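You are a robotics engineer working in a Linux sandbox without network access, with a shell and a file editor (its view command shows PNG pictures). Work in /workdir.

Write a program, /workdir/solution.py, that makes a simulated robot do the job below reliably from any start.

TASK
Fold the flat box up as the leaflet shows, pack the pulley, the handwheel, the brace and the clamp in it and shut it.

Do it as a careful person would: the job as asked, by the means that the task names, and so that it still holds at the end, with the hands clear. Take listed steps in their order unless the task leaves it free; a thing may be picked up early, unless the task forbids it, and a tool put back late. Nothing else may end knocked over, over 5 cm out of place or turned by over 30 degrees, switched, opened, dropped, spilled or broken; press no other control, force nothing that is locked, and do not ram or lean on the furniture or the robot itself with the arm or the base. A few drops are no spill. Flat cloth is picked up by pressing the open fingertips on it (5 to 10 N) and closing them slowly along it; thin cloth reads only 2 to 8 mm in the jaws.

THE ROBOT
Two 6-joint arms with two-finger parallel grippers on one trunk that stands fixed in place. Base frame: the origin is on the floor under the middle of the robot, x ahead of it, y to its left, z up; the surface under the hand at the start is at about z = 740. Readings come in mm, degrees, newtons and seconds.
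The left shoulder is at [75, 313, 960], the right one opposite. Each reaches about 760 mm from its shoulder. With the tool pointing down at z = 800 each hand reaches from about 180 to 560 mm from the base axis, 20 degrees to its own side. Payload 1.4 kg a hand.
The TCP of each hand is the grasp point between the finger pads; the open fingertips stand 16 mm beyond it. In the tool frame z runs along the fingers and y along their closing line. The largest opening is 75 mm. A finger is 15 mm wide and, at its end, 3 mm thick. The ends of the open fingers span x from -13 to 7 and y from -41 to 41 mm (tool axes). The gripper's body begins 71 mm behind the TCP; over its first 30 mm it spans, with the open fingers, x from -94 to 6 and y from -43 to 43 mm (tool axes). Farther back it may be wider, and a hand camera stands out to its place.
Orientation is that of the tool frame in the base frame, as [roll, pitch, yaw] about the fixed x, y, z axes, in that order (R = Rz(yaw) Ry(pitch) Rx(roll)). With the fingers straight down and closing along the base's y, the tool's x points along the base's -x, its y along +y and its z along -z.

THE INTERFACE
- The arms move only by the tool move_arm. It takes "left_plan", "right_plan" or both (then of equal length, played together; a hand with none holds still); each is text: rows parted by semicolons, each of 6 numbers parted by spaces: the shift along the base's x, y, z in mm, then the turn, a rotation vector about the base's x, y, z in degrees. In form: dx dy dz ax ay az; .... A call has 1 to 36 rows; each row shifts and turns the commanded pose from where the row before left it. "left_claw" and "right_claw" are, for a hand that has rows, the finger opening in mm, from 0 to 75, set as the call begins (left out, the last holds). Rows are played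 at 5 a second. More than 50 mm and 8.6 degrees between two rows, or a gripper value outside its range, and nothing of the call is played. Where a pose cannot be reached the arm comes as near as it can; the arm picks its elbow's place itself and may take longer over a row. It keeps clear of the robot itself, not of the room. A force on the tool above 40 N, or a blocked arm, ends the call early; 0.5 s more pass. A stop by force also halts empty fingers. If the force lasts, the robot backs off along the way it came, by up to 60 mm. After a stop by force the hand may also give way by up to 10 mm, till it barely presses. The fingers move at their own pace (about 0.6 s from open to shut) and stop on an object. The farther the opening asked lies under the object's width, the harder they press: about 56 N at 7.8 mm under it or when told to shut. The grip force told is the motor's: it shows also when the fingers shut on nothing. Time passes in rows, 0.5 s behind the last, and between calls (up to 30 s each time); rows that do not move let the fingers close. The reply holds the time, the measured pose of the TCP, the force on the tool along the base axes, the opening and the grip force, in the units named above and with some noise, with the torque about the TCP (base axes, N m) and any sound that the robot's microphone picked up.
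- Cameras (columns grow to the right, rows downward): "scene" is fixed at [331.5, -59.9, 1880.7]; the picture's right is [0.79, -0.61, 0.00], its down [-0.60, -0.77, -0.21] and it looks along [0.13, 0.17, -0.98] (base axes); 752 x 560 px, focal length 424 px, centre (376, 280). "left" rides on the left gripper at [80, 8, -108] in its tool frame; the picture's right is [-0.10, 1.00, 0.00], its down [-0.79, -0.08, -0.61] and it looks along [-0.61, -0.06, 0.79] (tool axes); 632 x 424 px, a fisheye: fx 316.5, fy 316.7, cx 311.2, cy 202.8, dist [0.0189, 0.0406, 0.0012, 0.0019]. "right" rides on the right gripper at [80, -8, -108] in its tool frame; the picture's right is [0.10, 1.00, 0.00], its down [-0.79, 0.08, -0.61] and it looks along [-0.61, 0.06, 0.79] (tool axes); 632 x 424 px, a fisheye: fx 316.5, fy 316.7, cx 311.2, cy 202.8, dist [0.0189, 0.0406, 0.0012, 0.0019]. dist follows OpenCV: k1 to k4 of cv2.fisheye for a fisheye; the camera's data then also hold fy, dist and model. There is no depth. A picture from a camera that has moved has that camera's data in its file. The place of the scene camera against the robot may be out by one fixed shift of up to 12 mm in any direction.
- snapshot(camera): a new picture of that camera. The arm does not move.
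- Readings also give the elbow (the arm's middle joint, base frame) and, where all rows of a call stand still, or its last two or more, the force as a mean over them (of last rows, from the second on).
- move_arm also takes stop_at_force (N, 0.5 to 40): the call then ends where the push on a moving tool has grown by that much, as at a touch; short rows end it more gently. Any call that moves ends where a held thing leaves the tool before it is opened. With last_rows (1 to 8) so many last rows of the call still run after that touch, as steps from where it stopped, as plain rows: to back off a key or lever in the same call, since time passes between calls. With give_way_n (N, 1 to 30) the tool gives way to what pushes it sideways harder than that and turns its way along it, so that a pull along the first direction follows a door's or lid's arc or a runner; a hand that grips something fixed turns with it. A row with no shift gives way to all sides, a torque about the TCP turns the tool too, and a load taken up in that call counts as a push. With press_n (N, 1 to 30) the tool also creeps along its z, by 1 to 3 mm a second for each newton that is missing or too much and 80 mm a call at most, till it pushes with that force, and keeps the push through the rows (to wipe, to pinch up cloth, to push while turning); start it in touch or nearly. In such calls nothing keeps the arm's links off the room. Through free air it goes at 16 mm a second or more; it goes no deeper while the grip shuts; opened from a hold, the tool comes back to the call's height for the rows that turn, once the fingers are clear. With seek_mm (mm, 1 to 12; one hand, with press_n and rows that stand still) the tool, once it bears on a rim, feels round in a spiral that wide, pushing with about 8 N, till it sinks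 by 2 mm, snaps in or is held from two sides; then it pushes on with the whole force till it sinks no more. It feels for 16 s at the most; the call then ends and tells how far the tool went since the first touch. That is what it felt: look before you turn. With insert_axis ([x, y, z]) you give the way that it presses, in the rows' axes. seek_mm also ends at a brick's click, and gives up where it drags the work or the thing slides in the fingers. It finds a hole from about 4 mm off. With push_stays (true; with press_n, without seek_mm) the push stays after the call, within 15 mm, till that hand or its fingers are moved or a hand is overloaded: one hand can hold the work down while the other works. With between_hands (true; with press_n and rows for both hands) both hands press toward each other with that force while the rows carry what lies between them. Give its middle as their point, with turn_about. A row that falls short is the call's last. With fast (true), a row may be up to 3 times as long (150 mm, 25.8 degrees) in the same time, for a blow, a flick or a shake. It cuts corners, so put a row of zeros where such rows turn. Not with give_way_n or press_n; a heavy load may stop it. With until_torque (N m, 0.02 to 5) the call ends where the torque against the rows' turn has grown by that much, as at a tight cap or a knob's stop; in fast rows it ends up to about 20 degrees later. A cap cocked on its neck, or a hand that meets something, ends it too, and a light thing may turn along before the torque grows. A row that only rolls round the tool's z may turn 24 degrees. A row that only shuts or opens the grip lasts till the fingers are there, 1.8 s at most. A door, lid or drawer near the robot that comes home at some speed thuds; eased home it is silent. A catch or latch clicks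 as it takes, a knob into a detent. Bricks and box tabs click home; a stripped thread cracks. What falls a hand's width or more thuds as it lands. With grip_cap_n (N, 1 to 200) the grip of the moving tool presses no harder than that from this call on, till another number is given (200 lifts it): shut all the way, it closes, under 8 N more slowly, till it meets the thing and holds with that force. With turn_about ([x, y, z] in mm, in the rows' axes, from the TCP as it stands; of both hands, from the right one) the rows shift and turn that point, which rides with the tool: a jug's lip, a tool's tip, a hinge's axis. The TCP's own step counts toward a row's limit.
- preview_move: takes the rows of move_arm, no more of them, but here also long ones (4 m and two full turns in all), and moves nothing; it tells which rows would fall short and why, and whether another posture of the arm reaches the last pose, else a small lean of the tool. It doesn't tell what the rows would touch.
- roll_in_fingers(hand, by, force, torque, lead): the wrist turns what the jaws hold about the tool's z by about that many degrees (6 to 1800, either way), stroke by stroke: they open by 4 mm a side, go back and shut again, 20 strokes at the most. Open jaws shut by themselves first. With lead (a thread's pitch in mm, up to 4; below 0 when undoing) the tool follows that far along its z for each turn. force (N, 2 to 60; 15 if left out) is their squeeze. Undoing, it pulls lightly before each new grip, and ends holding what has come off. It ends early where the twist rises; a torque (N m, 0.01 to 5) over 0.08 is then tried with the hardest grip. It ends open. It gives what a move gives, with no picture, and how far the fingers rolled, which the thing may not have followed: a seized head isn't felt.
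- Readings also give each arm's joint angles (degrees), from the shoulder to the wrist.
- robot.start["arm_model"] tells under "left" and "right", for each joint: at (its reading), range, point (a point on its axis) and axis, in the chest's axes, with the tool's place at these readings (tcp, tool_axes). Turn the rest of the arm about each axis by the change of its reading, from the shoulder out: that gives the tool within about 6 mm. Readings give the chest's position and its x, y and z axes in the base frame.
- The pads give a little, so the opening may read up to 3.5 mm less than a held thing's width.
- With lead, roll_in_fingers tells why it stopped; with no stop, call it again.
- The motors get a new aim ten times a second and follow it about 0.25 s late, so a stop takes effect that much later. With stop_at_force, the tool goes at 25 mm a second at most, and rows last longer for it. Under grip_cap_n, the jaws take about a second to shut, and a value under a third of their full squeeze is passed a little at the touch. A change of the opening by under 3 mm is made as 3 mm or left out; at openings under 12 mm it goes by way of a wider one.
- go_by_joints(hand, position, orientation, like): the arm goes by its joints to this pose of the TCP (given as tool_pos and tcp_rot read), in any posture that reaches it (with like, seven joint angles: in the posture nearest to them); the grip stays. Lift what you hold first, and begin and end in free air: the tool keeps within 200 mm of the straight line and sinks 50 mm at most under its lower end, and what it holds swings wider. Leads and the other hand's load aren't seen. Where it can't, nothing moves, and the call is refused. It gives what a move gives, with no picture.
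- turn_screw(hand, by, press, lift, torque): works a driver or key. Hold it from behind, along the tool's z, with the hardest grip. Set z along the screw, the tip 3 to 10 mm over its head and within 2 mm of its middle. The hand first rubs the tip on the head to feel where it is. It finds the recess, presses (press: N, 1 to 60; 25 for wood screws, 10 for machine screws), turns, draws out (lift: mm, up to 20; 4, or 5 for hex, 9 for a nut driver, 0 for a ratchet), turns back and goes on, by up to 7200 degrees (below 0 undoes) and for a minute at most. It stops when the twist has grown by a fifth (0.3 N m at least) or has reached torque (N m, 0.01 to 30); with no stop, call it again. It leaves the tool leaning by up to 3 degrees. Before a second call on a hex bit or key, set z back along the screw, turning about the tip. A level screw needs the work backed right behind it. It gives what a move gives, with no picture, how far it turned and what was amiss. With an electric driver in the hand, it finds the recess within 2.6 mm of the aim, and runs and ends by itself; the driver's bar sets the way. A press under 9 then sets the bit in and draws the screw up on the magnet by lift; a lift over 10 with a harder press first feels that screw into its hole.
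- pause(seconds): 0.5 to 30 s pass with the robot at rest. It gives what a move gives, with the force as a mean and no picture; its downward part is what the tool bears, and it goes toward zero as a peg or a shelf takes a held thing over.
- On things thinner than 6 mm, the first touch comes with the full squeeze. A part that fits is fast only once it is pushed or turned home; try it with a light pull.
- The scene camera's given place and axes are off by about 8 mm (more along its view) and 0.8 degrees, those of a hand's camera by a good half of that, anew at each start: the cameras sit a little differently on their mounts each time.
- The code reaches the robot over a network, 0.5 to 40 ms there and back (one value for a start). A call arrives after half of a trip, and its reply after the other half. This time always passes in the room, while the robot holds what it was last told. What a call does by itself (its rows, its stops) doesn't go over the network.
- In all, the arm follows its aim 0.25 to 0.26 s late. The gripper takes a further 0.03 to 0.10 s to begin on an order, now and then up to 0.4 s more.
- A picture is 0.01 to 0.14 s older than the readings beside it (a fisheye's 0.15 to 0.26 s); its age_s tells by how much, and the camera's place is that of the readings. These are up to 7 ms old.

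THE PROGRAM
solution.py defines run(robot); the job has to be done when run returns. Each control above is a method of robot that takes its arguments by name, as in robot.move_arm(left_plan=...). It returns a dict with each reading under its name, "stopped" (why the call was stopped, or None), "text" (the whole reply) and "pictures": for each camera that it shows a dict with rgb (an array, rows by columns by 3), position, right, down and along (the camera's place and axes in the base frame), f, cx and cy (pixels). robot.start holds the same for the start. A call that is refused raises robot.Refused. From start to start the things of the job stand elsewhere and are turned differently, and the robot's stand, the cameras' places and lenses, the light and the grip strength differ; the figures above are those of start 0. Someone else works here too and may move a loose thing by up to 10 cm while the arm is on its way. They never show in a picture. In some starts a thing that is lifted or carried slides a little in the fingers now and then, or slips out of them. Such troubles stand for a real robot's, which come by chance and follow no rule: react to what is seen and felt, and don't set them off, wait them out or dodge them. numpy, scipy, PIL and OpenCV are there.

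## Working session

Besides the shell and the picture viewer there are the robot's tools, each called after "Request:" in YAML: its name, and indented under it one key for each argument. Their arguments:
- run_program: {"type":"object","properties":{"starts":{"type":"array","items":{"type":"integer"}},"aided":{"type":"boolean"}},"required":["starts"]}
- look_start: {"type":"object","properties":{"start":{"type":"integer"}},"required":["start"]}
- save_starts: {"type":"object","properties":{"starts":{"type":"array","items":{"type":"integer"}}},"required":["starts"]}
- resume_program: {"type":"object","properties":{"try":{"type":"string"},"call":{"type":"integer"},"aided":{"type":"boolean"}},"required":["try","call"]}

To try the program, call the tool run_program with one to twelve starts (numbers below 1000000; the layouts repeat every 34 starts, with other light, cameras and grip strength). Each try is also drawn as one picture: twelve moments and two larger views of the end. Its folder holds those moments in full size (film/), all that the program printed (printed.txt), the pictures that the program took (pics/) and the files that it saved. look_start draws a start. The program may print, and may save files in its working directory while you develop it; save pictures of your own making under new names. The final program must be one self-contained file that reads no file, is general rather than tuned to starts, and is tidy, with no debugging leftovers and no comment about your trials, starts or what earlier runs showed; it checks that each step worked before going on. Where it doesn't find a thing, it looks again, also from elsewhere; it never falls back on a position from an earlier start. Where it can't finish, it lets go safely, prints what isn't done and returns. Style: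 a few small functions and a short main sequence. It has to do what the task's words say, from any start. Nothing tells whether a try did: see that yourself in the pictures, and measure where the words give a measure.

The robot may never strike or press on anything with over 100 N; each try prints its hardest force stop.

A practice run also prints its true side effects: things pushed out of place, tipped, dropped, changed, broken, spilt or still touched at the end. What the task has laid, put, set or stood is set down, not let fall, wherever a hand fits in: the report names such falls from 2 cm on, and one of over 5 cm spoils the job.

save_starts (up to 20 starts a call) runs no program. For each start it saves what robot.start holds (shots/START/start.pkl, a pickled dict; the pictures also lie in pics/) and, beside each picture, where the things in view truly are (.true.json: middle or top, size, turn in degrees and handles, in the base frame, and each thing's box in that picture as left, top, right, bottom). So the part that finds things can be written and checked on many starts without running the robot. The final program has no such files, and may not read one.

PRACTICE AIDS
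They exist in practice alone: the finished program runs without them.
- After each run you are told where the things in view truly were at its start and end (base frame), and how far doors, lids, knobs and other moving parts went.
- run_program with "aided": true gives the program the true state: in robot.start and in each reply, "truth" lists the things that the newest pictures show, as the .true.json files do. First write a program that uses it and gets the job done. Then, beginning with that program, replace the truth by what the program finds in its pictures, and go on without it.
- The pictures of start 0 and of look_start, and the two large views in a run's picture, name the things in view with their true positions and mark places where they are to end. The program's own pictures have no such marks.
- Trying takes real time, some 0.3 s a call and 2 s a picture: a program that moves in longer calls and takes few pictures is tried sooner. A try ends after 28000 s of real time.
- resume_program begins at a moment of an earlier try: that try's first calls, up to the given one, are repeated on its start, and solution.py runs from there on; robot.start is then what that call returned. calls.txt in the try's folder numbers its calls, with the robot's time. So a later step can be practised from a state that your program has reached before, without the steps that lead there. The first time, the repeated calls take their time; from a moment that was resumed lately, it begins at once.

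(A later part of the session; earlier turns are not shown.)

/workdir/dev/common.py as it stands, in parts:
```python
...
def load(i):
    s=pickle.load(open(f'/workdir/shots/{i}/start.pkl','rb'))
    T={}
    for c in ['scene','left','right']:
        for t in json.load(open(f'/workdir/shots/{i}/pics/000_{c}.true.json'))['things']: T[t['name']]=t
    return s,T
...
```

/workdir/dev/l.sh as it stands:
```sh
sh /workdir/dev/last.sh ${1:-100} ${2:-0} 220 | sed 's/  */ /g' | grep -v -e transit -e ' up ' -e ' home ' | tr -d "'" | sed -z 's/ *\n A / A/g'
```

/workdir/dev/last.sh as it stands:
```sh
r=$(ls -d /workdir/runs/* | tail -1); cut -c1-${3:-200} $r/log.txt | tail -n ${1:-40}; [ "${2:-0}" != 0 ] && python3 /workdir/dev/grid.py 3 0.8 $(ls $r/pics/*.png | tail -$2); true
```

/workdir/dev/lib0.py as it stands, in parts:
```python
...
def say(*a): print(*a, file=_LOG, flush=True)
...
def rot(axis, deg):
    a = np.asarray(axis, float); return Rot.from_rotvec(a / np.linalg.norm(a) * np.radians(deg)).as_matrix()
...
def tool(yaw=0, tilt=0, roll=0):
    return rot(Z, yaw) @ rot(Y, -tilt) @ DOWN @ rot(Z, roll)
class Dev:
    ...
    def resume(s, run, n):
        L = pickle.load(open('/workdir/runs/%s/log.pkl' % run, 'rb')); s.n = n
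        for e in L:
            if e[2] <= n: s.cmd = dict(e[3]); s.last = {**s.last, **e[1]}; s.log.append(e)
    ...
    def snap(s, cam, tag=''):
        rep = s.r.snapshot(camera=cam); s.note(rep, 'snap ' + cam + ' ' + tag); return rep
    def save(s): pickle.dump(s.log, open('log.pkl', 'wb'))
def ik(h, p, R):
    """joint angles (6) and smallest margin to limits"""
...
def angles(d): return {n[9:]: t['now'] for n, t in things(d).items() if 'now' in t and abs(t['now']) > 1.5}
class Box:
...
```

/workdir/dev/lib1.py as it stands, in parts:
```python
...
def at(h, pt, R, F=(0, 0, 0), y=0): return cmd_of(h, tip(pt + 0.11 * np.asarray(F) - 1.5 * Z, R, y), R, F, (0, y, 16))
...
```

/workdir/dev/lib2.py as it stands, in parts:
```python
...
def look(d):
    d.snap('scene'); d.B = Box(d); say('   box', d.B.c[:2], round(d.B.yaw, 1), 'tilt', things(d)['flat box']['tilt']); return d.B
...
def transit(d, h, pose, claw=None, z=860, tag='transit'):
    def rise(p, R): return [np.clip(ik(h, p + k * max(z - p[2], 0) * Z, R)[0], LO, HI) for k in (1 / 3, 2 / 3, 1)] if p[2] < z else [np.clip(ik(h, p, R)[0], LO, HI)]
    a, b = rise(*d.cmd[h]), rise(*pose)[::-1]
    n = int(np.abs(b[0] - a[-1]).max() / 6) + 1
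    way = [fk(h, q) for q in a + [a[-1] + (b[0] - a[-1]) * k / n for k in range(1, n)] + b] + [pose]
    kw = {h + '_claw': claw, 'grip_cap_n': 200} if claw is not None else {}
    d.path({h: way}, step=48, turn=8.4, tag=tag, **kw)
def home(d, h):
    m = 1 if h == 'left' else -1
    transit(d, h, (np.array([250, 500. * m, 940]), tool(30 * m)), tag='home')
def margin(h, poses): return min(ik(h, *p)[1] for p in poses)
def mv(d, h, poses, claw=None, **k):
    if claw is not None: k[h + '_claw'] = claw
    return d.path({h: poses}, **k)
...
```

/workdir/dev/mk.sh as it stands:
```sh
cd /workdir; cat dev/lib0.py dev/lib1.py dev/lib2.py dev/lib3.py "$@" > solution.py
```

```bash
cd /workdir; sed -n '/^def pin/,$p' runs/042_start5/solution.py; echo ------; cat dev/prim.py; echo -----; cat dev/e5.py; ls start0/pics; tail -3 runs/042_start5/calls.txt | cut -c1-150
```

```text
def pin(d, h, P, yaw, F=18, w=60, tmin=0):
    for t in range(tmin, 50, 5):
        R = tool(yaw, t)
        if margin(h, [at(h, P, R, -F * Z), at(h, P + 60 * Z, R)]) > 12: break
    say('pin tilt', t)
    transit(d, h, at(h, P + 25 * Z, R), w)
    mv(d, h, [at(h, P, R)] + [at(h, P, R, -F * k / 3 * Z) for k in (1, 2, 3)], step=8, tag='pin')
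    return lambda: mv(d, h, [at(h, P, R), at(h, P + 70 * Z, R)], step=15, tag='unpin up ')
def crease(d, hx, hy, ang, L, name, h='right', F=21, top=46):
    B = Box(d); u = rot(Z, ang) @ B.R[:, 0]; H = B(hx, hy, 0); v = np.cross(Z, u); yaw = B.yaw + ang
    def pose(x, z, phi, y, fx=0, fz=0, yf=None):
        R = rot(v, -phi) @ R0; F = fx * u + fz * Z
        return cmd_of(h, tip(H + x * u + (z - .5) * Z + .11 * F, R, s * y), R, F, (0, s * (y if yf is None else yf), 16))
    def arc(th, r, off=1.5): e = np.radians(th); return r * np.cos(e) + off * np.sin(e), 1.5 + r * np.sin(e) - off * np.cos(e)
    opts = []
    for lean in (0, -10, 10, -20, 20, -30, 30):
        for k in (90, -90):
            R0 = rot(u, lean) @ tool(yaw + k); s = np.sign(R0[:, 1] @ u); a = L - 71
            m = margin(h, [pose(a, 15, -5, -37.5), pose(a, 3, 38, -30, -2, -F), pose(a, 3, top, -10, -2, -F)])
            opts.append((min(m, 5) - abs(lean) / 30 + m / 1e3, m, lean, k, R0, s))
    _, m, lean, k, R0, s = max(opts, key=lambda o: o[0]); say(name, 'margin', round(m), 'lean', lean, k)
    W = lambda: d.last[h + '_gripper_width']; G = lambda: d.last[h + '_grip_force']
    def finger(y):
        p, R = true_of(h, *d.pose(h)); return (p + R @ [0, s * y * W() / 2, 16] - H) @ u
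    def go(poses, claw=None, tag='', **k):
        Dev.show = lambda *a: None; mv(d, h, poses, claw, **k); Dev.show = show
        f = -np.array(d.last[h + '_contact_force'])
        if tag or d.last['stopped']: say(d.n, tag, 'A %.0f w %.0f F %.0f %.0f g%.0f' % (finger(-1), W(), f @ u, f[2], G()), things(d).get('flat box ' + name, {}).get('now'), (d.last['stopped'] or '')[:70])
    st = lambda: '%.0f/%.0f/%.0f/%.0f/%.0f' % (finger(-1), W(), G(), d.last[h + '_contact_force'][2], things(d).get('flat box ' + name, {}).get('now', -9))
    def pinned(phi, w, fx=-7): return pose(a, z, phi, -w / 2, fx, -F)
    def level(): return z - np.clip((F + 3 - d.last[h + '_contact_force'][2]) / 3, -2, 2)
    gap, phi, z = 3.5, -4, 3
    transit(d, h, pose(L + gap, 20, phi, 37.5), 75)
    for attempt in range(5):
        x = L + gap; a = x - 75
        go([pose(x, 15, phi, 37.5), pose(x, 4, phi, 37.5), pose(x, 0, phi, 37.5, 0, -2)] + [pose(a, 3, phi, -37.5, 0, -f, -22) for f in (9, 16)], step=6); a0, b0 = finger(-1), finger(1)
        go([pose(a, 3, phi, -(75 - j) / 2, -1, -16, -26) for j in np.linspace(0, 7, 9)], 55, 'pinch', grip_cap_n=10)
        if G() > 4: break
        if b0 - finger(1) < 8: phi += 1.2; gap -= 1
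        else: phi -= 1; gap += 2
        go([pose(a, 3, -2, -30, 0, -6), pose(a, 3, -2, -30), pose(a, 20, -2, -37.5)], 75, grip_cap_n=200, step=8)
    a = finger(-1) + 1
    def step(p, dw, claw, cap, fx, n=4):
        nonlocal phi, z
        w = W(); go([pinned(phi + (p - phi) * j, w - dw * j, fx) for j in np.linspace(0, 1, n + 1)[1:]], np.clip(w - claw, 0, 75), grip_cap_n=cap); phi = p; z = level(); out.append(st())
    for stroke in range(6):
        out = []
        for k, p in enumerate((6, 14, 22, 30, 38) if stroke else (4, 10, 16)):
            if stroke: step(p, 1 + stroke + k / 2, (9, 12)[k % 2], 9, -3)
            else: step(p, 1, (5, 8)[k % 2], 15, -7)
            if G() < 2 or d.last['stopped']: break
        step(phi - 6, -10, -10, 30, -2, 2)
        step(-2, W() - 75, W() - 75, 30, -1, 2 + int(phi / 6)); say('  lift', *out); out = []
        for k in range(8):
            b = finger(1); step(phi, 7, (10, 13)[k % 2], 10 if stroke > 1 else 9, -3)
            if finger(1) < 9 or G() > 5 and (b - finger(1) < 3 or stroke < 2): break
        say('  close', *out)
        if finger(1) < .4 * L: break
    out = []
    for p in (10, 22, 34, top): step(p, max(W() - 3 + a * np.cos(np.radians(p)), 0) if p > 10 else 3, 9, 13, -4, 5)
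    say('  curl', *out)
    if L < 45:
        r = 27; w = W() + 8
        go([pose(*arc(th, r), phi, w / 2, fx, fz) for th, phi, fx, fz in ((138, 42, -3, -12), (147, 30, -4, -12), (157, 18, -3, -13), (167, 8, -2, -15), (178, 2, 0, -18))], w, grip_cap_n=200, tag='flat', step=6, turn=5, hold=1)
        go([pose(*arc(th, r), 2, w / 2, fx, fz) for th, fx, fz in ((160, -2, -12), (140, -3, -7), (120, -2, -3), (100, 0, 0), (80, 0, 0))] + [pose(8, 80, 0, w / 2)], step=10, tag='free')
    else:
        go([pose(a, 3, top, -25, 0, -12), pose(a, 3, 30, -37.5, 0, -10), pose(a, 3, 20, -37.5), pose(a, 25, 10, -37.5), pose(a, 80, 0, -37.5)], 75, 'free', grip_cap_n=200)
def run(robot):
    d = Dev(robot); d.resume('024_start5', 8); d.B = B = Box(d)
    for a in ((-93.5, 227, 180, 38.3, 'left lid wing'), (93.5, 227, 0, 38.3, 'right lid wing'), (0, 290, 90, 39.2, 'lid flap'), (-96.5, 30, 180, 48.2, 'left side'), (96.5, 30, 0, 48.2, 'right side')):
        crease(d, *a); home(d, 'right'); look(d)
    d.save()
------
def crease(d, B, H, u, L, name, h='right', lean=0):
    """H hinge point on table (base), u outward unit"""
    v = np.cross(Z, u); yaw = np.degrees(np.arctan2(u[1], u[0]))
    R0 = max((rot(u, lean) @ tool(yaw + k) for k in (90, -90)), key=lambda R: min(118 - abs(ik(h, tip(H, rot(v, -a) @ R), rot(v, -a) @ R)[0][5]) for a in (-10, 45)))
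    s = np.sign(R0[:, 1] @ u)
    def P(x, z): return H + x * u + (z - 1.5) * Z
    def pose(x, z, phi, y, fx=0, fz=0): return at(h, P(x, z), rot(v, -phi) @ R0, fx * u + fz * Z, y=s * y)
    def go(poses, claw=None, tag='', **k):
        if claw is not None: k[h + '_claw'] = claw
        d.path({h: poses}, tag=name + ' ' + tag, **k)
        p, Q = true_of(h, *d.pose(h)); w = d.last[h + '_gripper_width']; C = Box(d); Hn = C.c + C.R @ B.R.T @ (H - B.c)
        f = lambda y: np.array([(p + Q @ [0, s * y, 16] - Hn) @ u, (p + Q @ [0, s * y, 16] - Hn)[2] + 1.5])
        say('     A', f(-w / 2), 'B', f(w / 2), 'moved', round((Hn - H) @ u))
    a = L + 5 - 75; F = 26
    go([pose(a, 70, -3.5, -37.5), pose(a, 10, -3.5, -37.5)], 75, 'hover', grip_cap_n=12)
    go([pose(a, 3, -3.5, -37.5)] + [pose(a, 3, -3.5, -37.5, 0, -F * k / 3) for k in (1, 2, 3)], tag='pin', step=6, hold=1)
    for top, w0 in ((15, 69), (25, 68)):
        go([pose(a, 3, -3.5, -w0 / 2, 0, -F)], w0 - (12 if top < 20 else 22), 'pinch', hold=7)
        go([pose(a, 3, phi, -(w0 - (phi + 3.5) ** 2 / (110 if top < 20 else 70)) / 2, -2, -F) for phi in np.linspace(-3.5, top, 6)[1:]], tag='lift', turn=2.5, hold=1)
        go([pose(a, 3, top, -37.5, 0, -F)], 75, 'open', hold=0)
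        if top < 20: go([pose(a, 3, phi, -37.5, 0, -F) for phi in (8, -3)], tag='back', turn=5)
    go([pose(a, 3, 25, -37.5), pose(a, 12, 10, -37.5)], tag='unpin', step=8)
    ex = L * np.cos(np.radians(25))
    go([pose(ex + 8, 30, -10, 22), pose(ex + 6, 3.5, -10, 22)], 44, 'straddle', hold=1, grip_cap_n=200)
    go([pose(ex - 10, 7.5, -10, 0)], 26, 'close', hold=1)
    go([pose(ex - 10, 7.5, -10, 0)], 0, 'close', grip_cap_n=20, hold=6)
    r = L - 12
    def arc(th, r, off=0): e = np.radians(th); return r * np.cos(e) + off * np.sin(e), 1.5 + r * np.sin(e) - off * np.cos(e)
    go([pose(ex - 13, 13, -10, 0)], tag='rise', step=2, hold=2)
    go([pose(*arc(80, r), -10, 0)], tag='rise', step=2, hold=3)
    go([pose(*arc(th, r), th - 90, 0, 0, -3) for th in range(85, 136, 10)], 0, 'turn', grip_cap_n=200, turn=5, hold=1)
    go([pose(*arc(135, r), 45, 0, -4, -10)], tag='load', step=5)
    go([pose(*arc(137, r, 1.5), 42, 12, -4, -11)], 24, 'open', hold=1)
    go([pose(*arc(th, r, 1.5), phi, 12, fx, fz) for th, phi, fx, fz in ((145, 30, -4, -12), (155, 18, -3, -13), (167, 8, -2, -15), (178, 2, 0, -20))], tag='flat', step=6, turn=5, hold=2)
    d.snap(h)
    go([pose(*arc(th, r, 1.5), 2, 12, fx, fz) for th, fx, fz in ((160, -2, -12), (140, -3, -7), (120, -2, -3), (100, 0, 0), (80, 0, 0))], tag='release', step=10)
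    go([pose(6, 80, 0, 0)], tag='up', hold=1)
-----
def run(robot):
    d = Dev(robot); d.n = 21
    d.by('right', [0, -10, 80], hold=1); d.cmd['right'] = d.pose('right'); d.snap('scene'); B = Box(d); B.yaw = 173.9; B.R = rot(Z, B.yaw)
    u = B.R[:, 1]; v = np.cross(Z, u)
    R0 = tool(B.yaw - 180)
    d.go('right', *at('right', B(0, 360, 60), rot(v, -45) @ R0 if 0 else rot(v, 45) @ R0), claw=0)
    L = tool(-55, 45)
    d.go('left', *at('left', B(0, 190, 80), L), claw=60); d.go('left', *at('left', B(0, 190, 2), L), step=15)
    d.go('left', *at('left', B(0, 190, 0), L, -18 * Z), step=4, hold=1)
    B = Box(d); B.yaw = 173.9; B.R = rot(Z, B.yaw); say(B.c)
    def g(th, r=28, f=0):
        e = rot(v, -th) @ u; n = np.cross(e, v); lean = np.interp(th, [30, 90, 150], [50, 35, 0])
        return at('right', B(0, 290, 1.5) + r * e - 4 * n, rot(v, lean) @ R0, f * n)
    d.go('right', *at('right', B(0, 345, 7), rot(v, 50) @ R0))
    for top in (90, 120, 150, 180):
        d.path({'right': [g(th, f=min(8, th / 10)) for th in range(15, top + 1, 15)]}, step=10, hold=2, tag='top%d' % top); say(Box(d).c)
        d.snap('right')
        d.path({'right': [g(th) for th in list(range(top - 30, 14, -15)) + [15]]}, step=20, hold=2, tag='free')
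    rep = robot.pause(seconds=20); d.note(rep); say(angles(d))
    d.save()
000_left.json
000_left.png
000_right.json
000_right.png
000_scene.json
000_scene.png
204 337.8 s move_arm
205 342.3 s move_arm
206 342.3 s snapshot
```

View /workdir/start0/pics/000_scene.png

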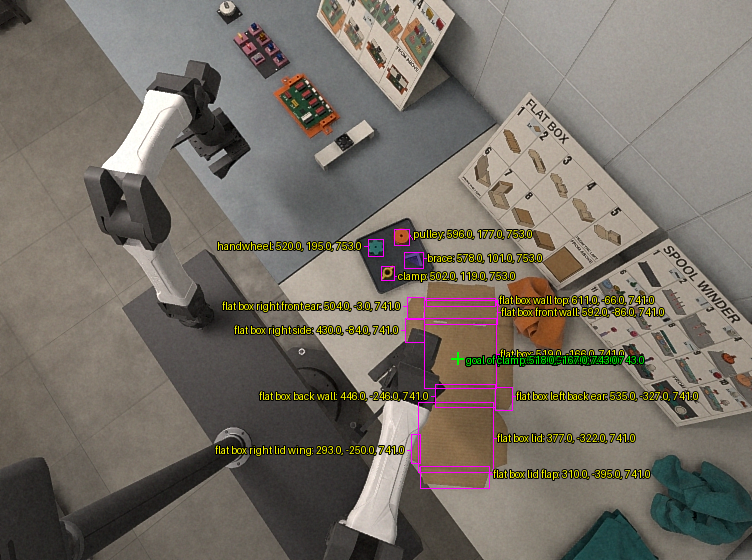

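```bash
cd /workdir; ls runs/042_start5 runs/042_start5/pics | head -30; cat dev/common.py | head -60; python3 -c "
import json
for t in json.load(open('shots/5/pics/000_scene.true.json')) if True else []:
    print({k:v for k,v in t.items() if k not in ('box',)})
" 2>&1 | cut -c1-260 | head -30
```

```text
runs/042_start5:
calls.txt
film
film.png
log.pkl
log.txt
pics
printed.txt
solution.py

runs/042_start5/pics:
013_scene.json
013_scene.png
060_scene.json
060_scene.png
086_scene.json
086_scene.png
133_scene.json
133_scene.png
203_scene.json
203_scene.png
244_scene.json
244_scene.png
import pickle, json, numpy as np, cv2
def load(i):
    s=pickle.load(open(f'/workdir/shots/{i}/start.pkl','rb'))
    T={}
    for c in ['scene','left','right']:
        for t in json.load(open(f'/workdir/shots/{i}/pics/000_{c}.true.json'))['things']: T[t['name']]=t
    return s,T
def project(cam,P):
    P=np.asarray(P,float)
    d=P-np.asarray(cam['position'],float)
    x=d@np.asarray(cam['right']);y=d@np.asarray(cam['down']);z=d@np.asarray(cam['along'])
    if 'dist' in cam:
        r=np.hypot(x,y)+1e-9; th=np.arctan2(r,z); k=cam['dist']; t2=th*th
        td=th*(1+t2*(k[0]+t2*(k[1]+t2*(k[2]+t2*k[3]))))
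        return np.stack([cam['cx']+cam['f']*td*x/r,cam['cy']+cam['fy']*td*y/r],-1)
    return np.stack([cam['cx']+cam['f']*x/z,cam['cy']+cam['f']*y/z],-1)
def topview(cam,x0=100,x1=850,y0=-750,y1=500,z=742,s=1.0):
    xs=np.arange(x1,x0,-1/s); ys=np.arange(y1,y0,-1/s)
    X,Y=np.meshgrid(xs,ys,indexing='ij')
    uv=project(cam,np.stack([X,Y,np.full_like(X,z)],-1)).astype(np.float32)
    return cv2.remap(cam['rgb'],uv[...,0],uv[...,1],cv2.INTER_CUBIC)
def loadpic(f):
    c=json.load(open(f[:-4]+'.json')); c['rgb']=cv2.imread(f)[:,:,::-1].copy()
    for k in ('position','right','down','along'): c[k]=np.array(c[k],float)
    return c
def boxview(cam,c,yaw,x0=-170,x1=170,y0=-210,y1=350,s=3,z=743):
    xs=np.arange(x0,x1,1/s); ys=np.arange(y0,y1,1/s)
    Yb,Xb=np.meshgrid(ys,xs)
    a=np.radians(yaw)
    P=np.stack([c[0]+Xb*np.cos(a)-Yb*np.sin(a),c[1]+Xb*np.sin(a)+Yb*np.cos(a),np.full_like(Xb,z)],-1)
    uv=project(cam,P).astype(np.float32)
    return cv2.remap(cam['rgb'],uv[...,0],uv[...,1],cv2.INTER_CUBIC)[:,:,::-1].copy()
Traceback (most recent call last):
  File "<string>", line 4, in <module>
    print({k:v for k,v in t.items() if k not in ('box',)})
                          ^^^^^^^
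AttributeError: 'str' object has no attribute 'items'
```

```bash
cd /workdir; python3 -c "
import cv2
a=cv2.imread('runs/042_start5/pics/244_scene.png'); a=a[170:520,300:650]; cv2.imwrite('view/a.jpg',cv2.resize(a,None,fx=2,fy=2,interpolation=cv2.INTER_CUBIC))
import json
for t in json.load(open('shots/5/pics/000_scene.true.json'))['things']:
    if 'flat box ' not in t['name'] or 'back wall' in t['name']: print({k:v for k,v in t.items() if k not in ('box',)})
" | cut -c1-330
```

```text
{'name': 'flat box', 'centre': [483.0, -30.0, 741.0], 'size': [193.0, 168.0, 3.0], 'yaw': 174.0, 'tilt': 0, 'foot_top_z': [740.0, 743.0]}
{'name': 'pulley', 'centre': [395.0, 237.0, 753.0], 'size': [42.0, 42.0, 18.0], 'yaw': 27.0, 'tilt': 0, 'foot_top_z': [744.0, 762.0]}
{'name': 'handwheel', 'centre': [465.0, 272.0, 753.0], 'size': [44.0, 40.0, 18.0], 'yaw': 37.0, 'tilt': 0, 'foot_top_z': [744.0, 762.0]}
{'name': 'brace', 'centre': [360.0, 306.0, 753.0], 'size': [40.0, 40.0, 18.0], 'yaw': 19.0, 'tilt': 0, 'foot_top_z': [744.0, 762.0]}
{'name': 'clamp', 'centre': [429.0, 342.0, 753.0], 'size': [46.0, 26.0, 18.0], 'yaw': 52.0, 'tilt': 0, 'foot_top_z': [744.0, 762.0]}
{'name': 'order tray', 'centre': [412.0, 289.0, 745.0], 'size': [170.0, 170.0, 11.0], 'yaw': 27.0, 'tilt': 0, 'foot_top_z': [740.0, 751.0]}
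{'name': 'flat box back wall', 'centre': [471.0, -137.0, 741.0], 'moves': 'turns', 'axis': [-0.99, 0.11, 0.0], 'pivot': [474.0, -113.0, 741.0], 'now': -0.0, 'shut_open': [90.0, 0.0]}
```

View /workdir/view/a.jpg

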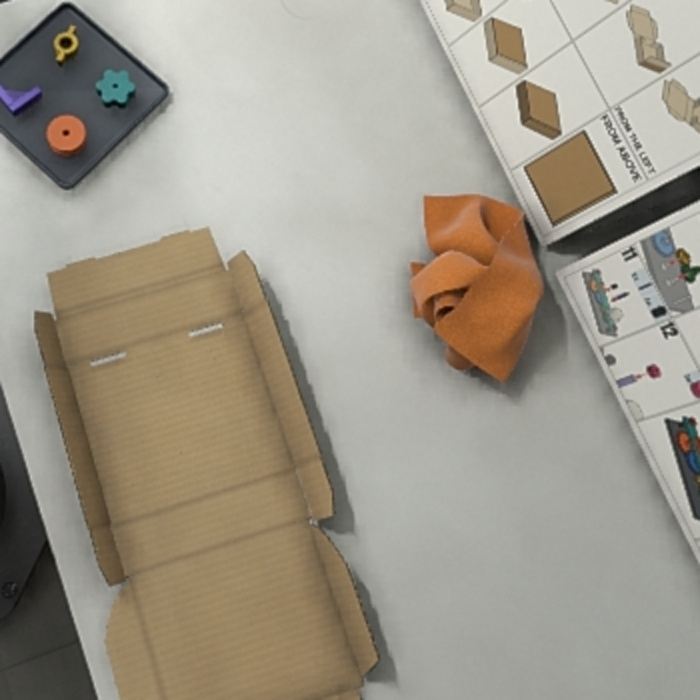

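```bash
cd /workdir; cat > dev/lib3.py <<'EOF'
def pin(d, h, P, yaw, F=18, w=60, tmin=0):
    for t in range(tmin, 50, 5):
        R = tool(yaw, t)
        if margin(h, [at(h, P, R, -F * Z), at(h, P + 60 * Z, R)]) > 12: break
    transit(d, h, at(h, P + 25 * Z, R), w)
    mv(d, h, [at(h, P, R)] + [at(h, P, R, -F * k / 3 * Z) for k in (1, 2, 3)], step=8, tag='pin')
    return lambda: mv(d, h, [at(h, P, R), at(h, P + 70 * Z, R)], step=15, tag='unpin up ')
def ear(d, h, sx, sy, r=31, z=22):
    B = Box(d); u = sx * B.R[:, 0]; v = sy * B.R[:, 1]; H = B(sx * 98, sy * 81, 0)
    best = None
    for lean in (0, 10, 20, 30):
        for k in (90, -90):
            R = rot(np.cross(v, Z), -lean) @ tool(B.yaw + k); s = np.sign(R[:, 1] @ u)
            m = margin(h, [at(h, H + 30 * u + r * v + zz * Z, R, y=-s * 37.5) for zz in (z, 90)])
            if best is None or min(m, 8) > best[0]: best = (min(m, 8), R, s, lean)
    _, R, s, lean = best; say('ear', sx, sy, 'lean', lean, round(_))
    A = lambda x, y, zz=z, w=75: at(h, H + x * u + y * v + zz * Z, R, y=-s * w / 2)
    def arc(th, w=75): e = np.radians(th); return A(-r * np.sin(e) + 2 * np.cos(e), r * np.cos(e) + 9 * min(1, 1.5 * np.sin(e)), z, w)
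    transit(d, h, A(30, r + 3, 70), 75)
    mv(d, h, [A(30, r + 3)] + [arc(t) for t in range(0, 151, 15)], step=14, tag='arc')
    mv(d, h, [arc(160, 40), A(-5, -r, z, 8)], 0, step=8, hold=3, tag='pinch')
    mv(d, h, [arc(160, 40)] + [arc(t) for t in range(150, 60, -15)], 75, step=14, tag='back')
    mv(d, h, [A(-r, 22, 90)], tag=' up ')
EOF
cat > dev/e20.py <<'EOF'
def run(robot):
    d = Dev(robot); d.resume('042_start5', 206); d.B = B = Box(d); say(angles(d))
    un = pin(d, 'right', B(0, 70, 3), B.yaw - 90, tmin=20)
    ear(d, 'left', 1, -1); look(d); ear(d, 'left', -1, -1); un(); home(d, 'right'); B = look(d)
    un = pin(d, 'left', B(0, -70, 3), B.yaw + 90, tmin=20)
    ear(d, 'right', 1, 1); ear(d, 'right', -1, 1); un(); home(d, 'right'); home(d, 'left'); look(d); say(angles(d))
    d.save()
EOF
sh dev/mk.sh dev/e20.py; python3 -c "
import pickle;L=pickle.load(open('runs/042_start5/log.pkl','rb'));print([(e[0],e[2]) for e in L[-3:]])"
```

```text
[('', 204), ('home', 205), ('snap scene ', 206)]
```

Request:
resume_program:
  try: "042_start5"
  call: 206
  aided: true

```text
start 5: the program ran to its end; ended at 428 s after 32 calls; force stops 10, the hardest at 59 N; side effects: none; picture: runs/046_start5/film.png
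truly, at the start (base frame, mm): flat box middle [483.0, -30.0, 741.0], turned 174.0 degrees; pulley middle [395.0, 237.0, 753.0], turned 27.0 degrees; flat box inside top [483.0, -31.0, 743.0], turned 174.0 degrees; handwheel middle [465.0, 272.0, 753.0], turned 37.0 degrees; brace middle [360.0, 306.0, 753.0], turned 19.0 degrees; clamp middle [429.0, 342.0, 753.0], turned 52.0 degrees; order tray middle [412.0, 289.0, 745.0], turned 27.0 degrees; flat box right side middle [363.0, -16.0, 741.0], turned to 0.0 degrees (shut 90.0, open 0.0); flat box right back ear middle [351.0, -123.0, 741.0], turned to 0.0 degrees (shut 90.0, open 0.0); flat box right front ear middle [375.0, 93.0, 741.0], turned to -0.0 degrees (shut 90.0, open 0.0); flat box right lid wing middle [349.0, -230.0, 741.0], turned to 0.0 degrees (shut 90.0, open 0.0); flat box inner wall middle [501.0, 132.0, 741.0], turned to 0.0 degrees (shut 90.0, open 0.0); flat box back wall middle [471.0, -137.0, 741.0], turned to -0.0 degrees (shut 90.0, open 0.0); flat box wall top middle [498.0, 105.0, 741.0], turned to -0.0 degrees (shut 90.0, open 0.0); flat box front wall middle [495.0, 78.0, 741.0], turned to -0.0 degrees (shut 90.0, open 0.0); flat box lid middle [459.0, -240.0, 741.0], turned to 0.0 degrees (shut 90.0, open 0.0)
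truly, at the end (base frame, mm): flat box middle [412.0, -92.0, 741.0], turned 178.0 degrees; pulley middle [395.0, 237.0, 753.0], turned 27.0 degrees; flat box inside top [412.0, -93.0, 743.0], turned 178.0 degrees; handwheel middle [465.0, 272.0, 753.0], turned 37.0 degrees; brace middle [360.0, 306.0, 753.0], turned 19.0 degrees; clamp middle [429.0, 342.0, 753.0], turned 52.0 degrees; flat box lid flap middle [404.0, -390.0, 759.0], turned to 64.5 degrees (shut 90.0, open 0.0); flat box right lid wing middle [296.0, -303.0, 742.0], turned to 1.0 degrees (shut 90.0, open 0.0); folded teal t-shirt middle [461.0, -641.0, 771.0], turned -89.0 degrees; folded teal t-shirt middle [470.0, -637.0, 750.0], turned -91.0 degrees; flat box lid middle [406.0, -303.0, 742.0], turned to -0.0 degrees (shut 90.0, open 0.0); order tray middle [412.0, 289.0, 745.0], turned 27.0 degrees; flat box right back ear middle [306.0, -196.0, 764.0], turned to 0.5 degrees (shut 90.0, open 0.0); flat box left lid wing middle [505.0, -309.0, 759.0], turned to 67.1 degrees (shut 90.0, open 0.0); flat box back wall middle [409.0, -200.0, 742.0], turned to 0.0 degrees (shut 90.0, open 0.0); fan carrier middle [636.0, 639.0, 764.0], turned 0.0 degrees
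truly, parts that move: flat box right side turns from 90 (shut) to 0 (open) degrees: 0 at the start, 0 to 134.2 on the way, 71.6 at the end; flat box right back ear turns from 90 (shut) to 0 (open) degrees: 0 at the start, -1.4 to 0.9 on the way, 0.5 at the end; flat box right front ear turns from 90 (shut) to 0 (open) degrees: -0 at the start, -0 to 1.4 on the way, 0.4 at the end; flat box right lid wing turns from 90 (shut) to 0 (open) degrees: 0 at the start, 0 to 1.2 on the way, 1 at the end; flat box inner wall turns from 90 (shut) to 0 (open) degrees: 0 at the start, 0 to 0.7 on the way, 0.5 at the end; flat box back wall turns from 90 (shut) to 0 (open) degrees: -0 at the start, -0.2 to 1.1 on the way, 0 at the end; flat box wall top turns from 90 (shut) to 0 (open) degrees: -0 at the start, -0.1 to 0.1 on the way, -0.1 at the end; flat box front wall turns from 90 (shut) to 0 (open) degrees: -0 at the start, -0.1 to 0.5 on the way, 0.1 at the end
```

```bash
cd /workdir; sh dev/l.sh 200
```

```text
{lid flap: 64.6, left lid wing: 67.1}
208 pin r tip [ 0 71 -3] F [ 2 -1 -30] w 59.8 g 0 
ear 1 -1 lean 0 8
210 arc l tip [130 -77 23] F [-5 8 -2] w 74.9 g 0 {right side: 103.5}
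211 pinch STOP l tip [109 -60 22] F [-3 3 -1] w 0.0 g 44 [left hand out of reach, approached as far as the arm can: row 4 (row 4: the arm would meet the other arm; short by 6.0 mm and 0.0 degrees)] {right side: 80
212 back l tip [116 -87 20] F [-3 -5 -3] w 74.5 g 0 {right side: 134.2}
 box [410. -91.] 176.5 tilt 0
ear -1 -1 lean 10 -2
216 arc l tip [-85 -80 14] F [-2 1 -2] w 74.9 g 0 
217 pinch l tip [-92 -76 18] F [ 3 8 -1] w 2.2 g 58 {left side: 95.2}
218 back l tip [ -97 -101 18] F [-1 1 -1] w 74.9 g 0 {left side: 64.7}
 box [409.4 -90.8] 176.8 tilt 0
224 pin l tip [ -3 -67 0] F [ 2 1 -23] w 59.8 g 0 
ear 1 1 lean 0 8
226 arc r tip [132 77 18] F [-6 -5 -3] w 74.2 g 0 {right side: 105.9}
227 pinch STOP r tip [107 59 16] F [-2 0 -1] w 0.0 g 40 [right hand out of reach, approached as far as the arm can: row 3 (row 3: the arm would meet the other arm; short by 5.0 mm and 0.0 degrees)] {right side: 8
228 back STOP r tip [121 60 16] F [-8 -2 -2] w 74.5 g 0 [right hand out of reach, approached as far as the arm can: row 1 (row 1: the arm would meet the other arm; short by 5.0 mm and 1.0 degrees)] {right side: 12
ear -1 1 lean 30 6
231 arc STOP r tip [ 12 63 112] F [-3 -1 -1] w 74.9 g 0 [right hand out of reach, approached as far as the arm can: row 1 (row 1: the arm would meet the other arm; short by 13.0 mm and 8.0 degrees)] 
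232 pinch STOP r tip [ 12 62 111] F [-3 0 1] w 0.0 g 40 [right hand out of reach, approached as far as the arm can: row 1 (row 1: the arm would meet the other arm; short by 8.0 mm and 6.0 degrees)] 
233 back r tip [-112 94 21] F [-4 0 0] w 74.9 g 0 {left side: 46.4}
 box [412. -92.] 178.0 tilt 0
{lid flap: 64.5, left lid wing: 67.1}
```

```bash
cd /workdir; python3 - <<'EOF'
s=open('dev/lib3.py').read(); s=s[:s.index('def ear')]
s+='''def ear(d, h, sx, sy, r=33, z=19, top=152):
    B = Box(d); u = sx * B.R[:, 0]; v = sy * B.R[:, 1]; sg = sx * sy; best = None
    for side in (85, 95, 105, 115):
        T = rot(np.cross(u, Z), side - 90); H = B(sx * 96.5, sy * 81, 1.5); n = T @ Z
        for k in (90, -90):
            for t0 in (0, 15, 30):
                def P(th, zz=z, t=None, T=T, H=H, n=n, k=k): return at(h, H + zz * n + r * rot(n, sg * th) @ v, rot(n, sg * (th if t is None else t)) @ T @ tool(B.yaw + k))
                Q = [ik(h, *P(th, zz, max(th, t0))) for th, zz in [(0, 75)] + [(t, z) for t in range(0, top + 1, 19)]]
                m = min(q[1] for q in Q); sc = min(m, 4) - t0 / 30 - abs(side - 85) / 20
                if best is None or sc > best[0]: best = (sc, m, side, t0, P)
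    _, m, side, t0, P = best; say('ear', sx, sy, 'side', side, 't0', t0, 'margin', round(m))
    out = 12 * u; sh = lambda p, o: (p[0] + o, p[1])
    transit(d, h, sh(P(0, 70, t0), out), 60)
    mv(d, h, [sh(P(0, z, t0), out), P(0, z, t0)], step=14, tag='down')
    mv(d, h, [P(t0, z, t0)], 0, hold=3, tag='grip')
    for a, b in ((t0, 90), (90, top)):
        mv(d, h, [P(t) for t in np.linspace(a, b, 9)[1:]], hold=1, tag='twist'); say('    T', d.last[h + '_torque'][2])
    mv(d, h, [P(t) for t in np.linspace(top, 80, 8)[1:]], tag='back')
    mv(d, h, [P(80), P(80, 80)], 30, step=15, tag=' up ')
'''
open('dev/lib3.py','w').write(s)
EOF
cat > dev/e20.py <<'EOF'
def run(robot):
    d = Dev(robot); d.resume('042_start5', 206); d.B = B = Box(d)
    un = pin(d, 'right', B(0, 210, 3), B.yaw - 90, tmin=10, F=12)
    ear(d, 'left', 1, -1); look(d); ear(d, 'left', -1, -1); un(); home(d, 'right'); B = look(d)
    un = pin(d, 'left', B(0, -160, 3), B.yaw + 90, tmin=25, F=12)
    ear(d, 'right', 1, 1); ear(d, 'right', -1, 1); un(); home(d, 'right'); home(d, 'left'); look(d); say(angles(d))
    d.save()
EOF
sh dev/mk.sh dev/e20.py
```

```text
(no output)
```

Request:
resume_program:
  try: "042_start5"
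  call: 206
  aided: true

```text
start 5: the program ran to its end; ended at 462 s after 40 calls; force stops 0; side effects: none; picture: runs/047_start5/film.png
truly, at the start (base frame, mm): flat box middle [483.0, -30.0, 741.0], turned 174.0 degrees; pulley middle [395.0, 237.0, 753.0], turned 27.0 degrees; flat box inside top [483.0, -31.0, 743.0], turned 174.0 degrees; handwheel middle [465.0, 272.0, 753.0], turned 37.0 degrees; brace middle [360.0, 306.0, 753.0], turned 19.0 degrees; clamp middle [429.0, 342.0, 753.0], turned 52.0 degrees; order tray middle [412.0, 289.0, 745.0], turned 27.0 degrees; flat box right side middle [363.0, -16.0, 741.0], turned to 0.0 degrees (shut 90.0, open 0.0); flat box right back ear middle [351.0, -123.0, 741.0], turned to 0.0 degrees (shut 90.0, open 0.0); flat box right front ear middle [375.0, 93.0, 741.0], turned to -0.0 degrees (shut 90.0, open 0.0); flat box right lid wing middle [349.0, -230.0, 741.0], turned to 0.0 degrees (shut 90.0, open 0.0); flat box inner wall middle [501.0, 132.0, 741.0], turned to 0.0 degrees (shut 90.0, open 0.0); flat box back wall middle [471.0, -137.0, 741.0], turned to -0.0 degrees (shut 90.0, open 0.0); flat box wall top middle [498.0, 105.0, 741.0], turned to -0.0 degrees (shut 90.0, open 0.0); flat box front wall middle [495.0, 78.0, 741.0], turned to -0.0 degrees (shut 90.0, open 0.0); flat box lid middle [459.0, -240.0, 741.0], turned to 0.0 degrees (shut 90.0, open 0.0)
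truly, at the end (base frame, mm): flat box middle [401.0, -94.0, 742.0], turned 180.0 degrees; pulley middle [395.0, 237.0, 753.0], turned 27.0 degrees; flat box inside top [401.0, -96.0, 743.0], turned 180.0 degrees; handwheel middle [465.0, 272.0, 753.0], turned 37.0 degrees; brace middle [360.0, 306.0, 753.0], turned 19.0 degrees; clamp middle [429.0, 342.0, 753.0], turned 52.0 degrees; flat box lid flap middle [399.0, -393.0, 759.0], turned to 64.5 degrees (shut 90.0, open 0.0); flat box right lid wing middle [289.0, -308.0, 742.0], turned to 1.0 degrees (shut 90.0, open 0.0); folded teal t-shirt middle [461.0, -641.0, 771.0], turned -89.0 degrees; folded teal t-shirt middle [470.0, -637.0, 750.0], turned -91.0 degrees; flat box lid middle [399.0, -306.0, 741.0], turned to 0.0 degrees (shut 90.0, open 0.0); order tray middle [412.0, 289.0, 745.0], turned 27.0 degrees; flat box left lid wing middle [499.0, -310.0, 759.0], turned to 67.1 degrees (shut 90.0, open 0.0); flat box right back ear middle [318.0, -180.0, 774.0], turned to 78.2 degrees (shut 90.0, open 0.0); flat box back wall middle [400.0, -203.0, 742.0], turned to -0.1 degrees (shut 90.0, open 0.0); flat box left back ear middle [485.0, -186.0, 774.0], turned to 68.2 degrees (shut 90.0, open 0.0)
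truly, parts that move: flat box right side turns from 90 (shut) to 0 (open) degrees: 0 at the start, 0 to 86.5 on the way, 65.6 at the end; flat box right back ear turns from 90 (shut) to 0 (open) degrees: 0 at the start, 0 to 152.2 on the way, 78.2 at the end; flat box right front ear turns from 90 (shut) to 0 (open) degrees: -0 at the start, -0 to 151.5 on the way, 77.4 at the end; flat box right lid wing turns from 90 (shut) to 0 (open) degrees: 0 at the start, 0 to 1 on the way, 1 at the end; flat box inner wall turns from 90 (shut) to 0 (open) degrees: 0 at the start, 0 to 1.3 on the way, 0.3 at the end; flat box back wall turns from 90 (shut) to 0 (open) degrees: -0 at the start, -12.2 to 0.4 on the way, -0.1 at the end; flat box wall top turns from 90 (shut) to 0 (open) degrees: -0 at the start, -0.3 to 1.2 on the way, -0.3 at the end; flat box front wall turns from 90 (shut) to 0 (open) degrees: -0 at the start, -1.6 to 2.8 on the way, 0.1 at the end
```

```bash
cd /workdir; sh dev/l.sh 200
```

```text
208 pin r tip [ -3 210 0] F [ 0 0 -25] w 59.8 g 0 
ear 1 -1 side 85 t0 15 margin 6
210 down l tip [ 98 -114 19] F [-4 4 -1] w 60.1 g 0 
211 grip l tip [ 91 -113 20] F [-3 2 -1] w 2.2 g 57 {right front ear: 15.1, right side: 85.1}
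212 twist l tip [ 65 -80 22] F [-1 1 0] w 2.2 g 58 {right front ear: 89.1}
 T 0.08
213 twist l tip [ 81 -50 20] F [ 3 -5 0] w 2.2 g 58 {right front ear: 151.5, lid: 2.4, right side: 83.3, back wall: -3.0}
 T 0.1
214 back l tip [ 64 -85 22] F [ 4 -4 1] w 2.2 g 58 {right front ear: 80.9}
 box [406.6 -91. ] 177.6 tilt 0
ear -1 -1 side 105 t0 0 margin 25
218 down l tip [ -94 -114 19] F [ 8 -5 3] w 60.1 g 1 {left front ear: 2.5, left side: 65.5}
219 grip l tip [ -96 -113 21] F [-2 1 -2] w 2.2 g 58 {left side: 106.0}
220 twist l tip [-61 -84 17] F [ -4 3 -11] w 2.2 g 58 {left front ear: 86.6, left side: 91.9}
 T -0.14
221 twist l tip [-66 -62 18] F [ -5 2 -12] w 4.0 g 58 {left front ear: 135.8, lid: 9.5, front wall: 2.8, back wall: -12.2}
 T -0.79
222 back l tip [-57 -78 17] F [ 4 -5 -11] w 4.3 g 58 {left front ear: 92.6}
 box [405.6 -96. ] -177.6 tilt 0
228 pin l tip [ 2 -161 2] F [ -2 2 -20] w 60.5 g 0 
ear 1 1 side 85 t0 0 margin 23
230 down r tip [ 94 113 14] F [-3 1 -2] w 59.8 g 0 
231 grip r tip [ 96 113 13] F [-1 -1 0] w 2.2 g 58 {right side: 86.5}
232 twist r tip [65 81 17] F [-3 -1 -3] w 2.2 g 58 {right back ear: 90.8}
 T 0.01
233 twist r tip [82 52 15] F [ 2 0 -2] w 2.2 g 58 {right back ear: 152.2, right side: 85.2}
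 T 0.0
234 back r tip [65 86 17] F [1 0 1] w 2.2 g 58 {right back ear: 81.5}
ear -1 1 side 85 t0 0 margin 6
237 down r tip [-103 113 13] F [6 2 2] w 60.1 g 0 
238 grip r tip [-100 114 14] F [-4 -2 -1] w 2.2 g 58 {front wall: -1.6, left side: 85.5}
239 twist r tip [-67 81 18] F [-4 -2 -2] w 2.2 g 57 {left back ear: 88.4, left side: 81.4}
 T 0.14
240 twist r tip [-57 69 20] F [-7 -5 -4] w 2.9 g 58 {left back ear: 128.4, left side: 71.2}
 T 1.91
241 back r tip [-62 88 22] F [-7 -6 -6] w 2.5 g 58 {left back ear: 78.1, left side: 72.7}
 box [401. -94.] 180.0 tilt 0
{lid flap: 64.5, left lid wing: 67.1, right back ear: 78.2, left back ear: 68.2}
```

```bash
cd /workdir; cat >> dev/lib3.py <<'EOF'
def flip(R, h):
    return max((R, R @ rot(Z, 180)), key=lambda R: R[0, 0] * -1 + (1 if h == 'left' else -1) * R[1, 0])
def hold_side(d, B, h, sx, y, lean):
    R = rot(B.R[:, 0], lean) @ flip(tool(B.yaw + 90), h)
    G = lambda dz=0, F=(0, 0, 0), dx=0: at(h, B(sx * (96.5 + dx), y, 19 + dz), R, B.R @ F)
    transit(d, h, G(60, dx=12), 60); mv(d, h, [G(0, dx=12), G()], step=14, tag='down'); mv(d, h, [G()], 0, hold=3, tag='grip')
    return G
EOF
cat > dev/e21.py <<'EOF'
def run(robot):
    d = Dev(robot); d.resume('047_start5', 246); d.B = B = Box(d); h = 'left'
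    G = hold_side(d, B, 'right', 1, 50, -30)
    def P(y, z, lean, w=0, fy=0, fz=0, x=0):
        R = rot(B.R[:, 0], lean) @ flip(tool(B.yaw), h); s = np.sign(R[:, 1] @ B.R[:, 1])
        return at(h, B(x, y, z), R, B.R @ [0, fy, fz], y=s * w / 2)
    transit(d, h, P(-205, 30, 50), 0)
    mv(d, 'right', [G(35)], step=12, tag='lift')
    mv(d, h, [P(-205, 6, 50), P(-163, 6, 50)], step=12, tag='under')
    mv(d, 'right', [G(0), G(0, (0, 0, -12))], step=12, tag='lower')
    mv(d, h, [P(-84 - 76 * np.cos(e), 1.5 + 76 * np.sin(e), 50 - 10 * e / 1.3, 0, 2 * np.sin(e), 2 * np.cos(e)) for e in np.radians([10, 25, 40, 55, 70])], step=14, tag='sweep')
    mv(d, h, [P(-95, 76, 40, 40, 2), P(-80, 72, 40, 40, 4, -1)], 40, step=10, tag='top')
    mv(d, h, [P(-62, 66, 40, 40, 6, -3), P(-52, 54, 40, 40, 8, -5)], step=8, tag='over'); d.snap('scene'); d.snap('right')
    mv(d, h, [P(-52, 40, 25, 40, 6, -6), P(-52, 28, 10, 40, 5, -6)], step=8, tag='down'); d.snap('right')
    mv(d, h, [P(-64, 22, 3, 24, 4, -6)], 24, step=8, tag='close'); d.snap('right')
    mv(d, h, [P(-76, 20, 0, 10, 2, -6)], 0, step=8, hold=3, tag='pinch'); d.snap('right'); d.snap('left'); d.snap('scene'); say(angles(d))
    d.save()
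EOF
sh dev/mk.sh dev/e21.py; tail -1 runs/047_start5/calls.txt
```

```text
246 462.2 s snapshot
```

Request:
resume_program:
  try: "047_start5"
  call: 246
  aided: true

```text
start 5: the program ran to its end; ended at 491 s after 20 calls; force stops 1, the hardest at 40 N; side effects: flatbox roll is still touched; flatbox right side is still touched; picture: runs/048_start5/film.png
truly, at the start (base frame, mm): flat box middle [483.0, -30.0, 741.0], turned 174.0 degrees; pulley middle [395.0, 237.0, 753.0], turned 27.0 degrees; flat box inside top [483.0, -31.0, 743.0], turned 174.0 degrees; handwheel middle [465.0, 272.0, 753.0], turned 37.0 degrees; brace middle [360.0, 306.0, 753.0], turned 19.0 degrees; clamp middle [429.0, 342.0, 753.0], turned 52.0 degrees; order tray middle [412.0, 289.0, 745.0], turned 27.0 degrees; flat box right side middle [363.0, -16.0, 741.0], turned to 0.0 degrees (shut 90.0, open 0.0); flat box right back ear middle [351.0, -123.0, 741.0], turned to 0.0 degrees (shut 90.0, open 0.0); flat box right front ear middle [375.0, 93.0, 741.0], turned to -0.0 degrees (shut 90.0, open 0.0); flat box right lid wing middle [349.0, -230.0, 741.0], turned to 0.0 degrees (shut 90.0, open 0.0); flat box inner wall middle [501.0, 132.0, 741.0], turned to 0.0 degrees (shut 90.0, open 0.0); flat box back wall middle [471.0, -137.0, 741.0], turned to -0.0 degrees (shut 90.0, open 0.0); flat box wall top middle [498.0, 105.0, 741.0], turned to -0.0 degrees (shut 90.0, open 0.0); flat box front wall middle [495.0, 78.0, 741.0], turned to -0.0 degrees (shut 90.0, open 0.0); flat box lid middle [459.0, -240.0, 741.0], turned to 0.0 degrees (shut 90.0, open 0.0)
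truly, at the end (base frame, mm): flat box middle [404.0, -103.0, 741.0], turned 178.0 degrees; pulley middle [395.0, 237.0, 753.0], turned 27.0 degrees; flat box inside top [403.0, -105.0, 743.0], turned 178.0 degrees; handwheel middle [465.0, 272.0, 753.0], turned 37.0 degrees; brace middle [360.0, 306.0, 753.0], turned 19.0 degrees; clamp middle [429.0, 342.0, 753.0], turned 52.0 degrees; flat box wall top middle [406.0, -23.0, 791.0], turned to 64.6 degrees (shut 90.0, open 0.0); flat box inner wall middle [405.0, -48.0, 802.0], turned to -0.5 degrees (shut 90.0, open 0.0); flat box right back ear middle [330.0, -187.0, 766.0], turned to 78.1 degrees (shut 90.0, open 0.0); flat box front wall middle [406.0, -19.0, 766.0], turned to 91.2 degrees (shut 90.0, open 0.0); flat box right side middle [307.0, -100.0, 766.0], turned to 89.2 degrees (shut 90.0, open 0.0); flat box right front ear middle [337.0, -29.0, 766.0], turned to 107.0 degrees (shut 90.0, open 0.0); flat box left front ear middle [485.0, -38.0, 772.0], turned to 116.8 degrees (shut 90.0, open 0.0); flat box back wall middle [400.0, -211.0, 742.0], turned to 0.1 degrees (shut 90.0, open 0.0); flat box left side middle [508.0, -107.0, 764.0], turned to 71.8 degrees (shut 90.0, open 0.0); flat box right lid wing middle [286.0, -313.0, 742.0], turned to 1.0 degrees (shut 90.0, open 0.0)
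truly, parts that move: flat box right side turns from 90 (shut) to 0 (open) degrees: 0 at the start, 0 to 89.2 on the way, 89.2 at the end; flat box right back ear turns from 90 (shut) to 0 (open) degrees: 0 at the start, 0 to 152.2 on the way, 78.1 at the end; flat box right front ear turns from 90 (shut) to 0 (open) degrees: -0 at the start, -0 to 151.5 on the way, 107 at the end; flat box right lid wing turns from 90 (shut) to 0 (open) degrees: 0 at the start, 0 to 1 on the way, 1 at the end; flat box inner wall turns from 90 (shut) to 0 (open) degrees: 0 at the start, -0.5 to 11.2 on the way, -0.5 at the end; flat box back wall turns from 90 (shut) to 0 (open) degrees: -0 at the start, -12.2 to 0.4 on the way, 0.1 at the end; flat box wall top turns from 90 (shut) to 0 (open) degrees: -0 at the start, -0.3 to 83.5 on the way, 64.6 at the end; flat box front wall turns from 90 (shut) to 0 (open) degrees: -0 at the start, -1.6 to 91.9 on the way, 91.2 at the end
```

```bash
cd /workdir; sh dev/l.sh 200; ls runs/048_start5/pics/*.png
```

```text
248 down r tip [92 49 12] F [-3 -1 -2] w 60.5 g 0 
249 grip r tip [89 48 13] F [ 2 1 -4] w 2.2 g 58 {right side: 87.6}
251 lift r tip [91 49 48] F [3 1 3] w 2.2 g 58 {right side: 77.6}
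252 under l tip [ -2 -166 2] F [-1 2 -1] w 0.0 g 45 {right side: 79.7}
253 lower r tip [96 55 12] F [ -3 -4 -24] w 2.2 g 58 {inner wall: 2.4, wall top: 3.0, right side: 89.0, front wall: 5.3}
254 sweep l tip [ -2 -114 67] F [-3 5 0] w 0.0 g 44 {inner wall: 11.2, wall top: 45.1, front wall: 35.6, right front ear: 84.0}
255 top l tip [ -1 -94 59] F [ 1 3 -3] w 40.0 g 0 {wall top: 33.4, inner wall: 6.2, front wall: 74.7, right front ear: 88.4, left front ear: 82.7, left side: 61.2}
256 over l tip [ 0 -64 45] F [-2 9 -8] w 40.0 g 0 {wall top: 61.1, inner wall: 10.0, front wall: 91.4, right front ear: 109.3, left front ear: 124.6, left side: 68.4}
259 down l tip [ 1 -65 41] F [ 2 12 -28] w 39.6 g 0 {wall top: 83.0, inner wall: 6.7, right front ear: 128.1, left front ear: 147.6, left side: 89.0}
261 close l tip [ 2 -62 38] F [ 1 7 -29] w 27.0 g 16 
263 pinch STOP l tip [ 1 -79 48] F [ -1 9 -15] w 16.6 g 0 stopped in row 3 (left hand): the force on the tool passed its limit at 40 N (th {wall top: 64.6, right front ear: 107.0, left front ear: 116.8, left 
{wall top: 64.6, right back ear: 78.1, front wall: 91.2, right side: 89.2, right front ear: 107.0, left front ear: 116.8, left side: 71.8}
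runs/048_start5/pics/294_scene.png
runs/048_start5/pics/306_scene.png
runs/048_start5/pics/307_right.png
runs/048_start5/pics/309_right.png
runs/048_start5/pics/311_right.png
runs/048_start5/pics/313_right.png
runs/048_start5/pics/314_left.png
runs/048_start5/pics/315_scene.png
```

```bash
cd /workdir; cat dev/grid.py; cd runs/048_start5/pics; python3 /workdir/dev/grid.py 2 0.9 307_right.png 309_right.png 313_right.png 314_left.png
```

```text
import sys, cv2, numpy as np, glob
# usage: grid.py cols scale files...
cols=int(sys.argv[1]); sc=float(sys.argv[2]); fs=sys.argv[3:]
ims=[]
for f in fs:
    im=cv2.imread(f); im=cv2.resize(im,None,fx=sc,fy=sc,interpolation=cv2.INTER_AREA if sc<1 else cv2.INTER_CUBIC)
    cv2.putText(im,f.split('/')[-1][:-4],(5,18),0,0.6,(0,255,255),2); ims.append(im)
h=max(i.shape[0] for i in ims); w=max(i.shape[1] for i in ims)
ims=[cv2.copyMakeBorder(i,0,h-i.shape[0],0,w-i.shape[1],0) for i in ims]
while len(ims)%cols: ims.append(np.zeros_like(ims[0]))
cv2.imwrite('/workdir/view/g.jpg',np.vstack([np.hstack(ims[k:k+cols]) for k in range(0,len(ims),cols)]),[1,90])
```

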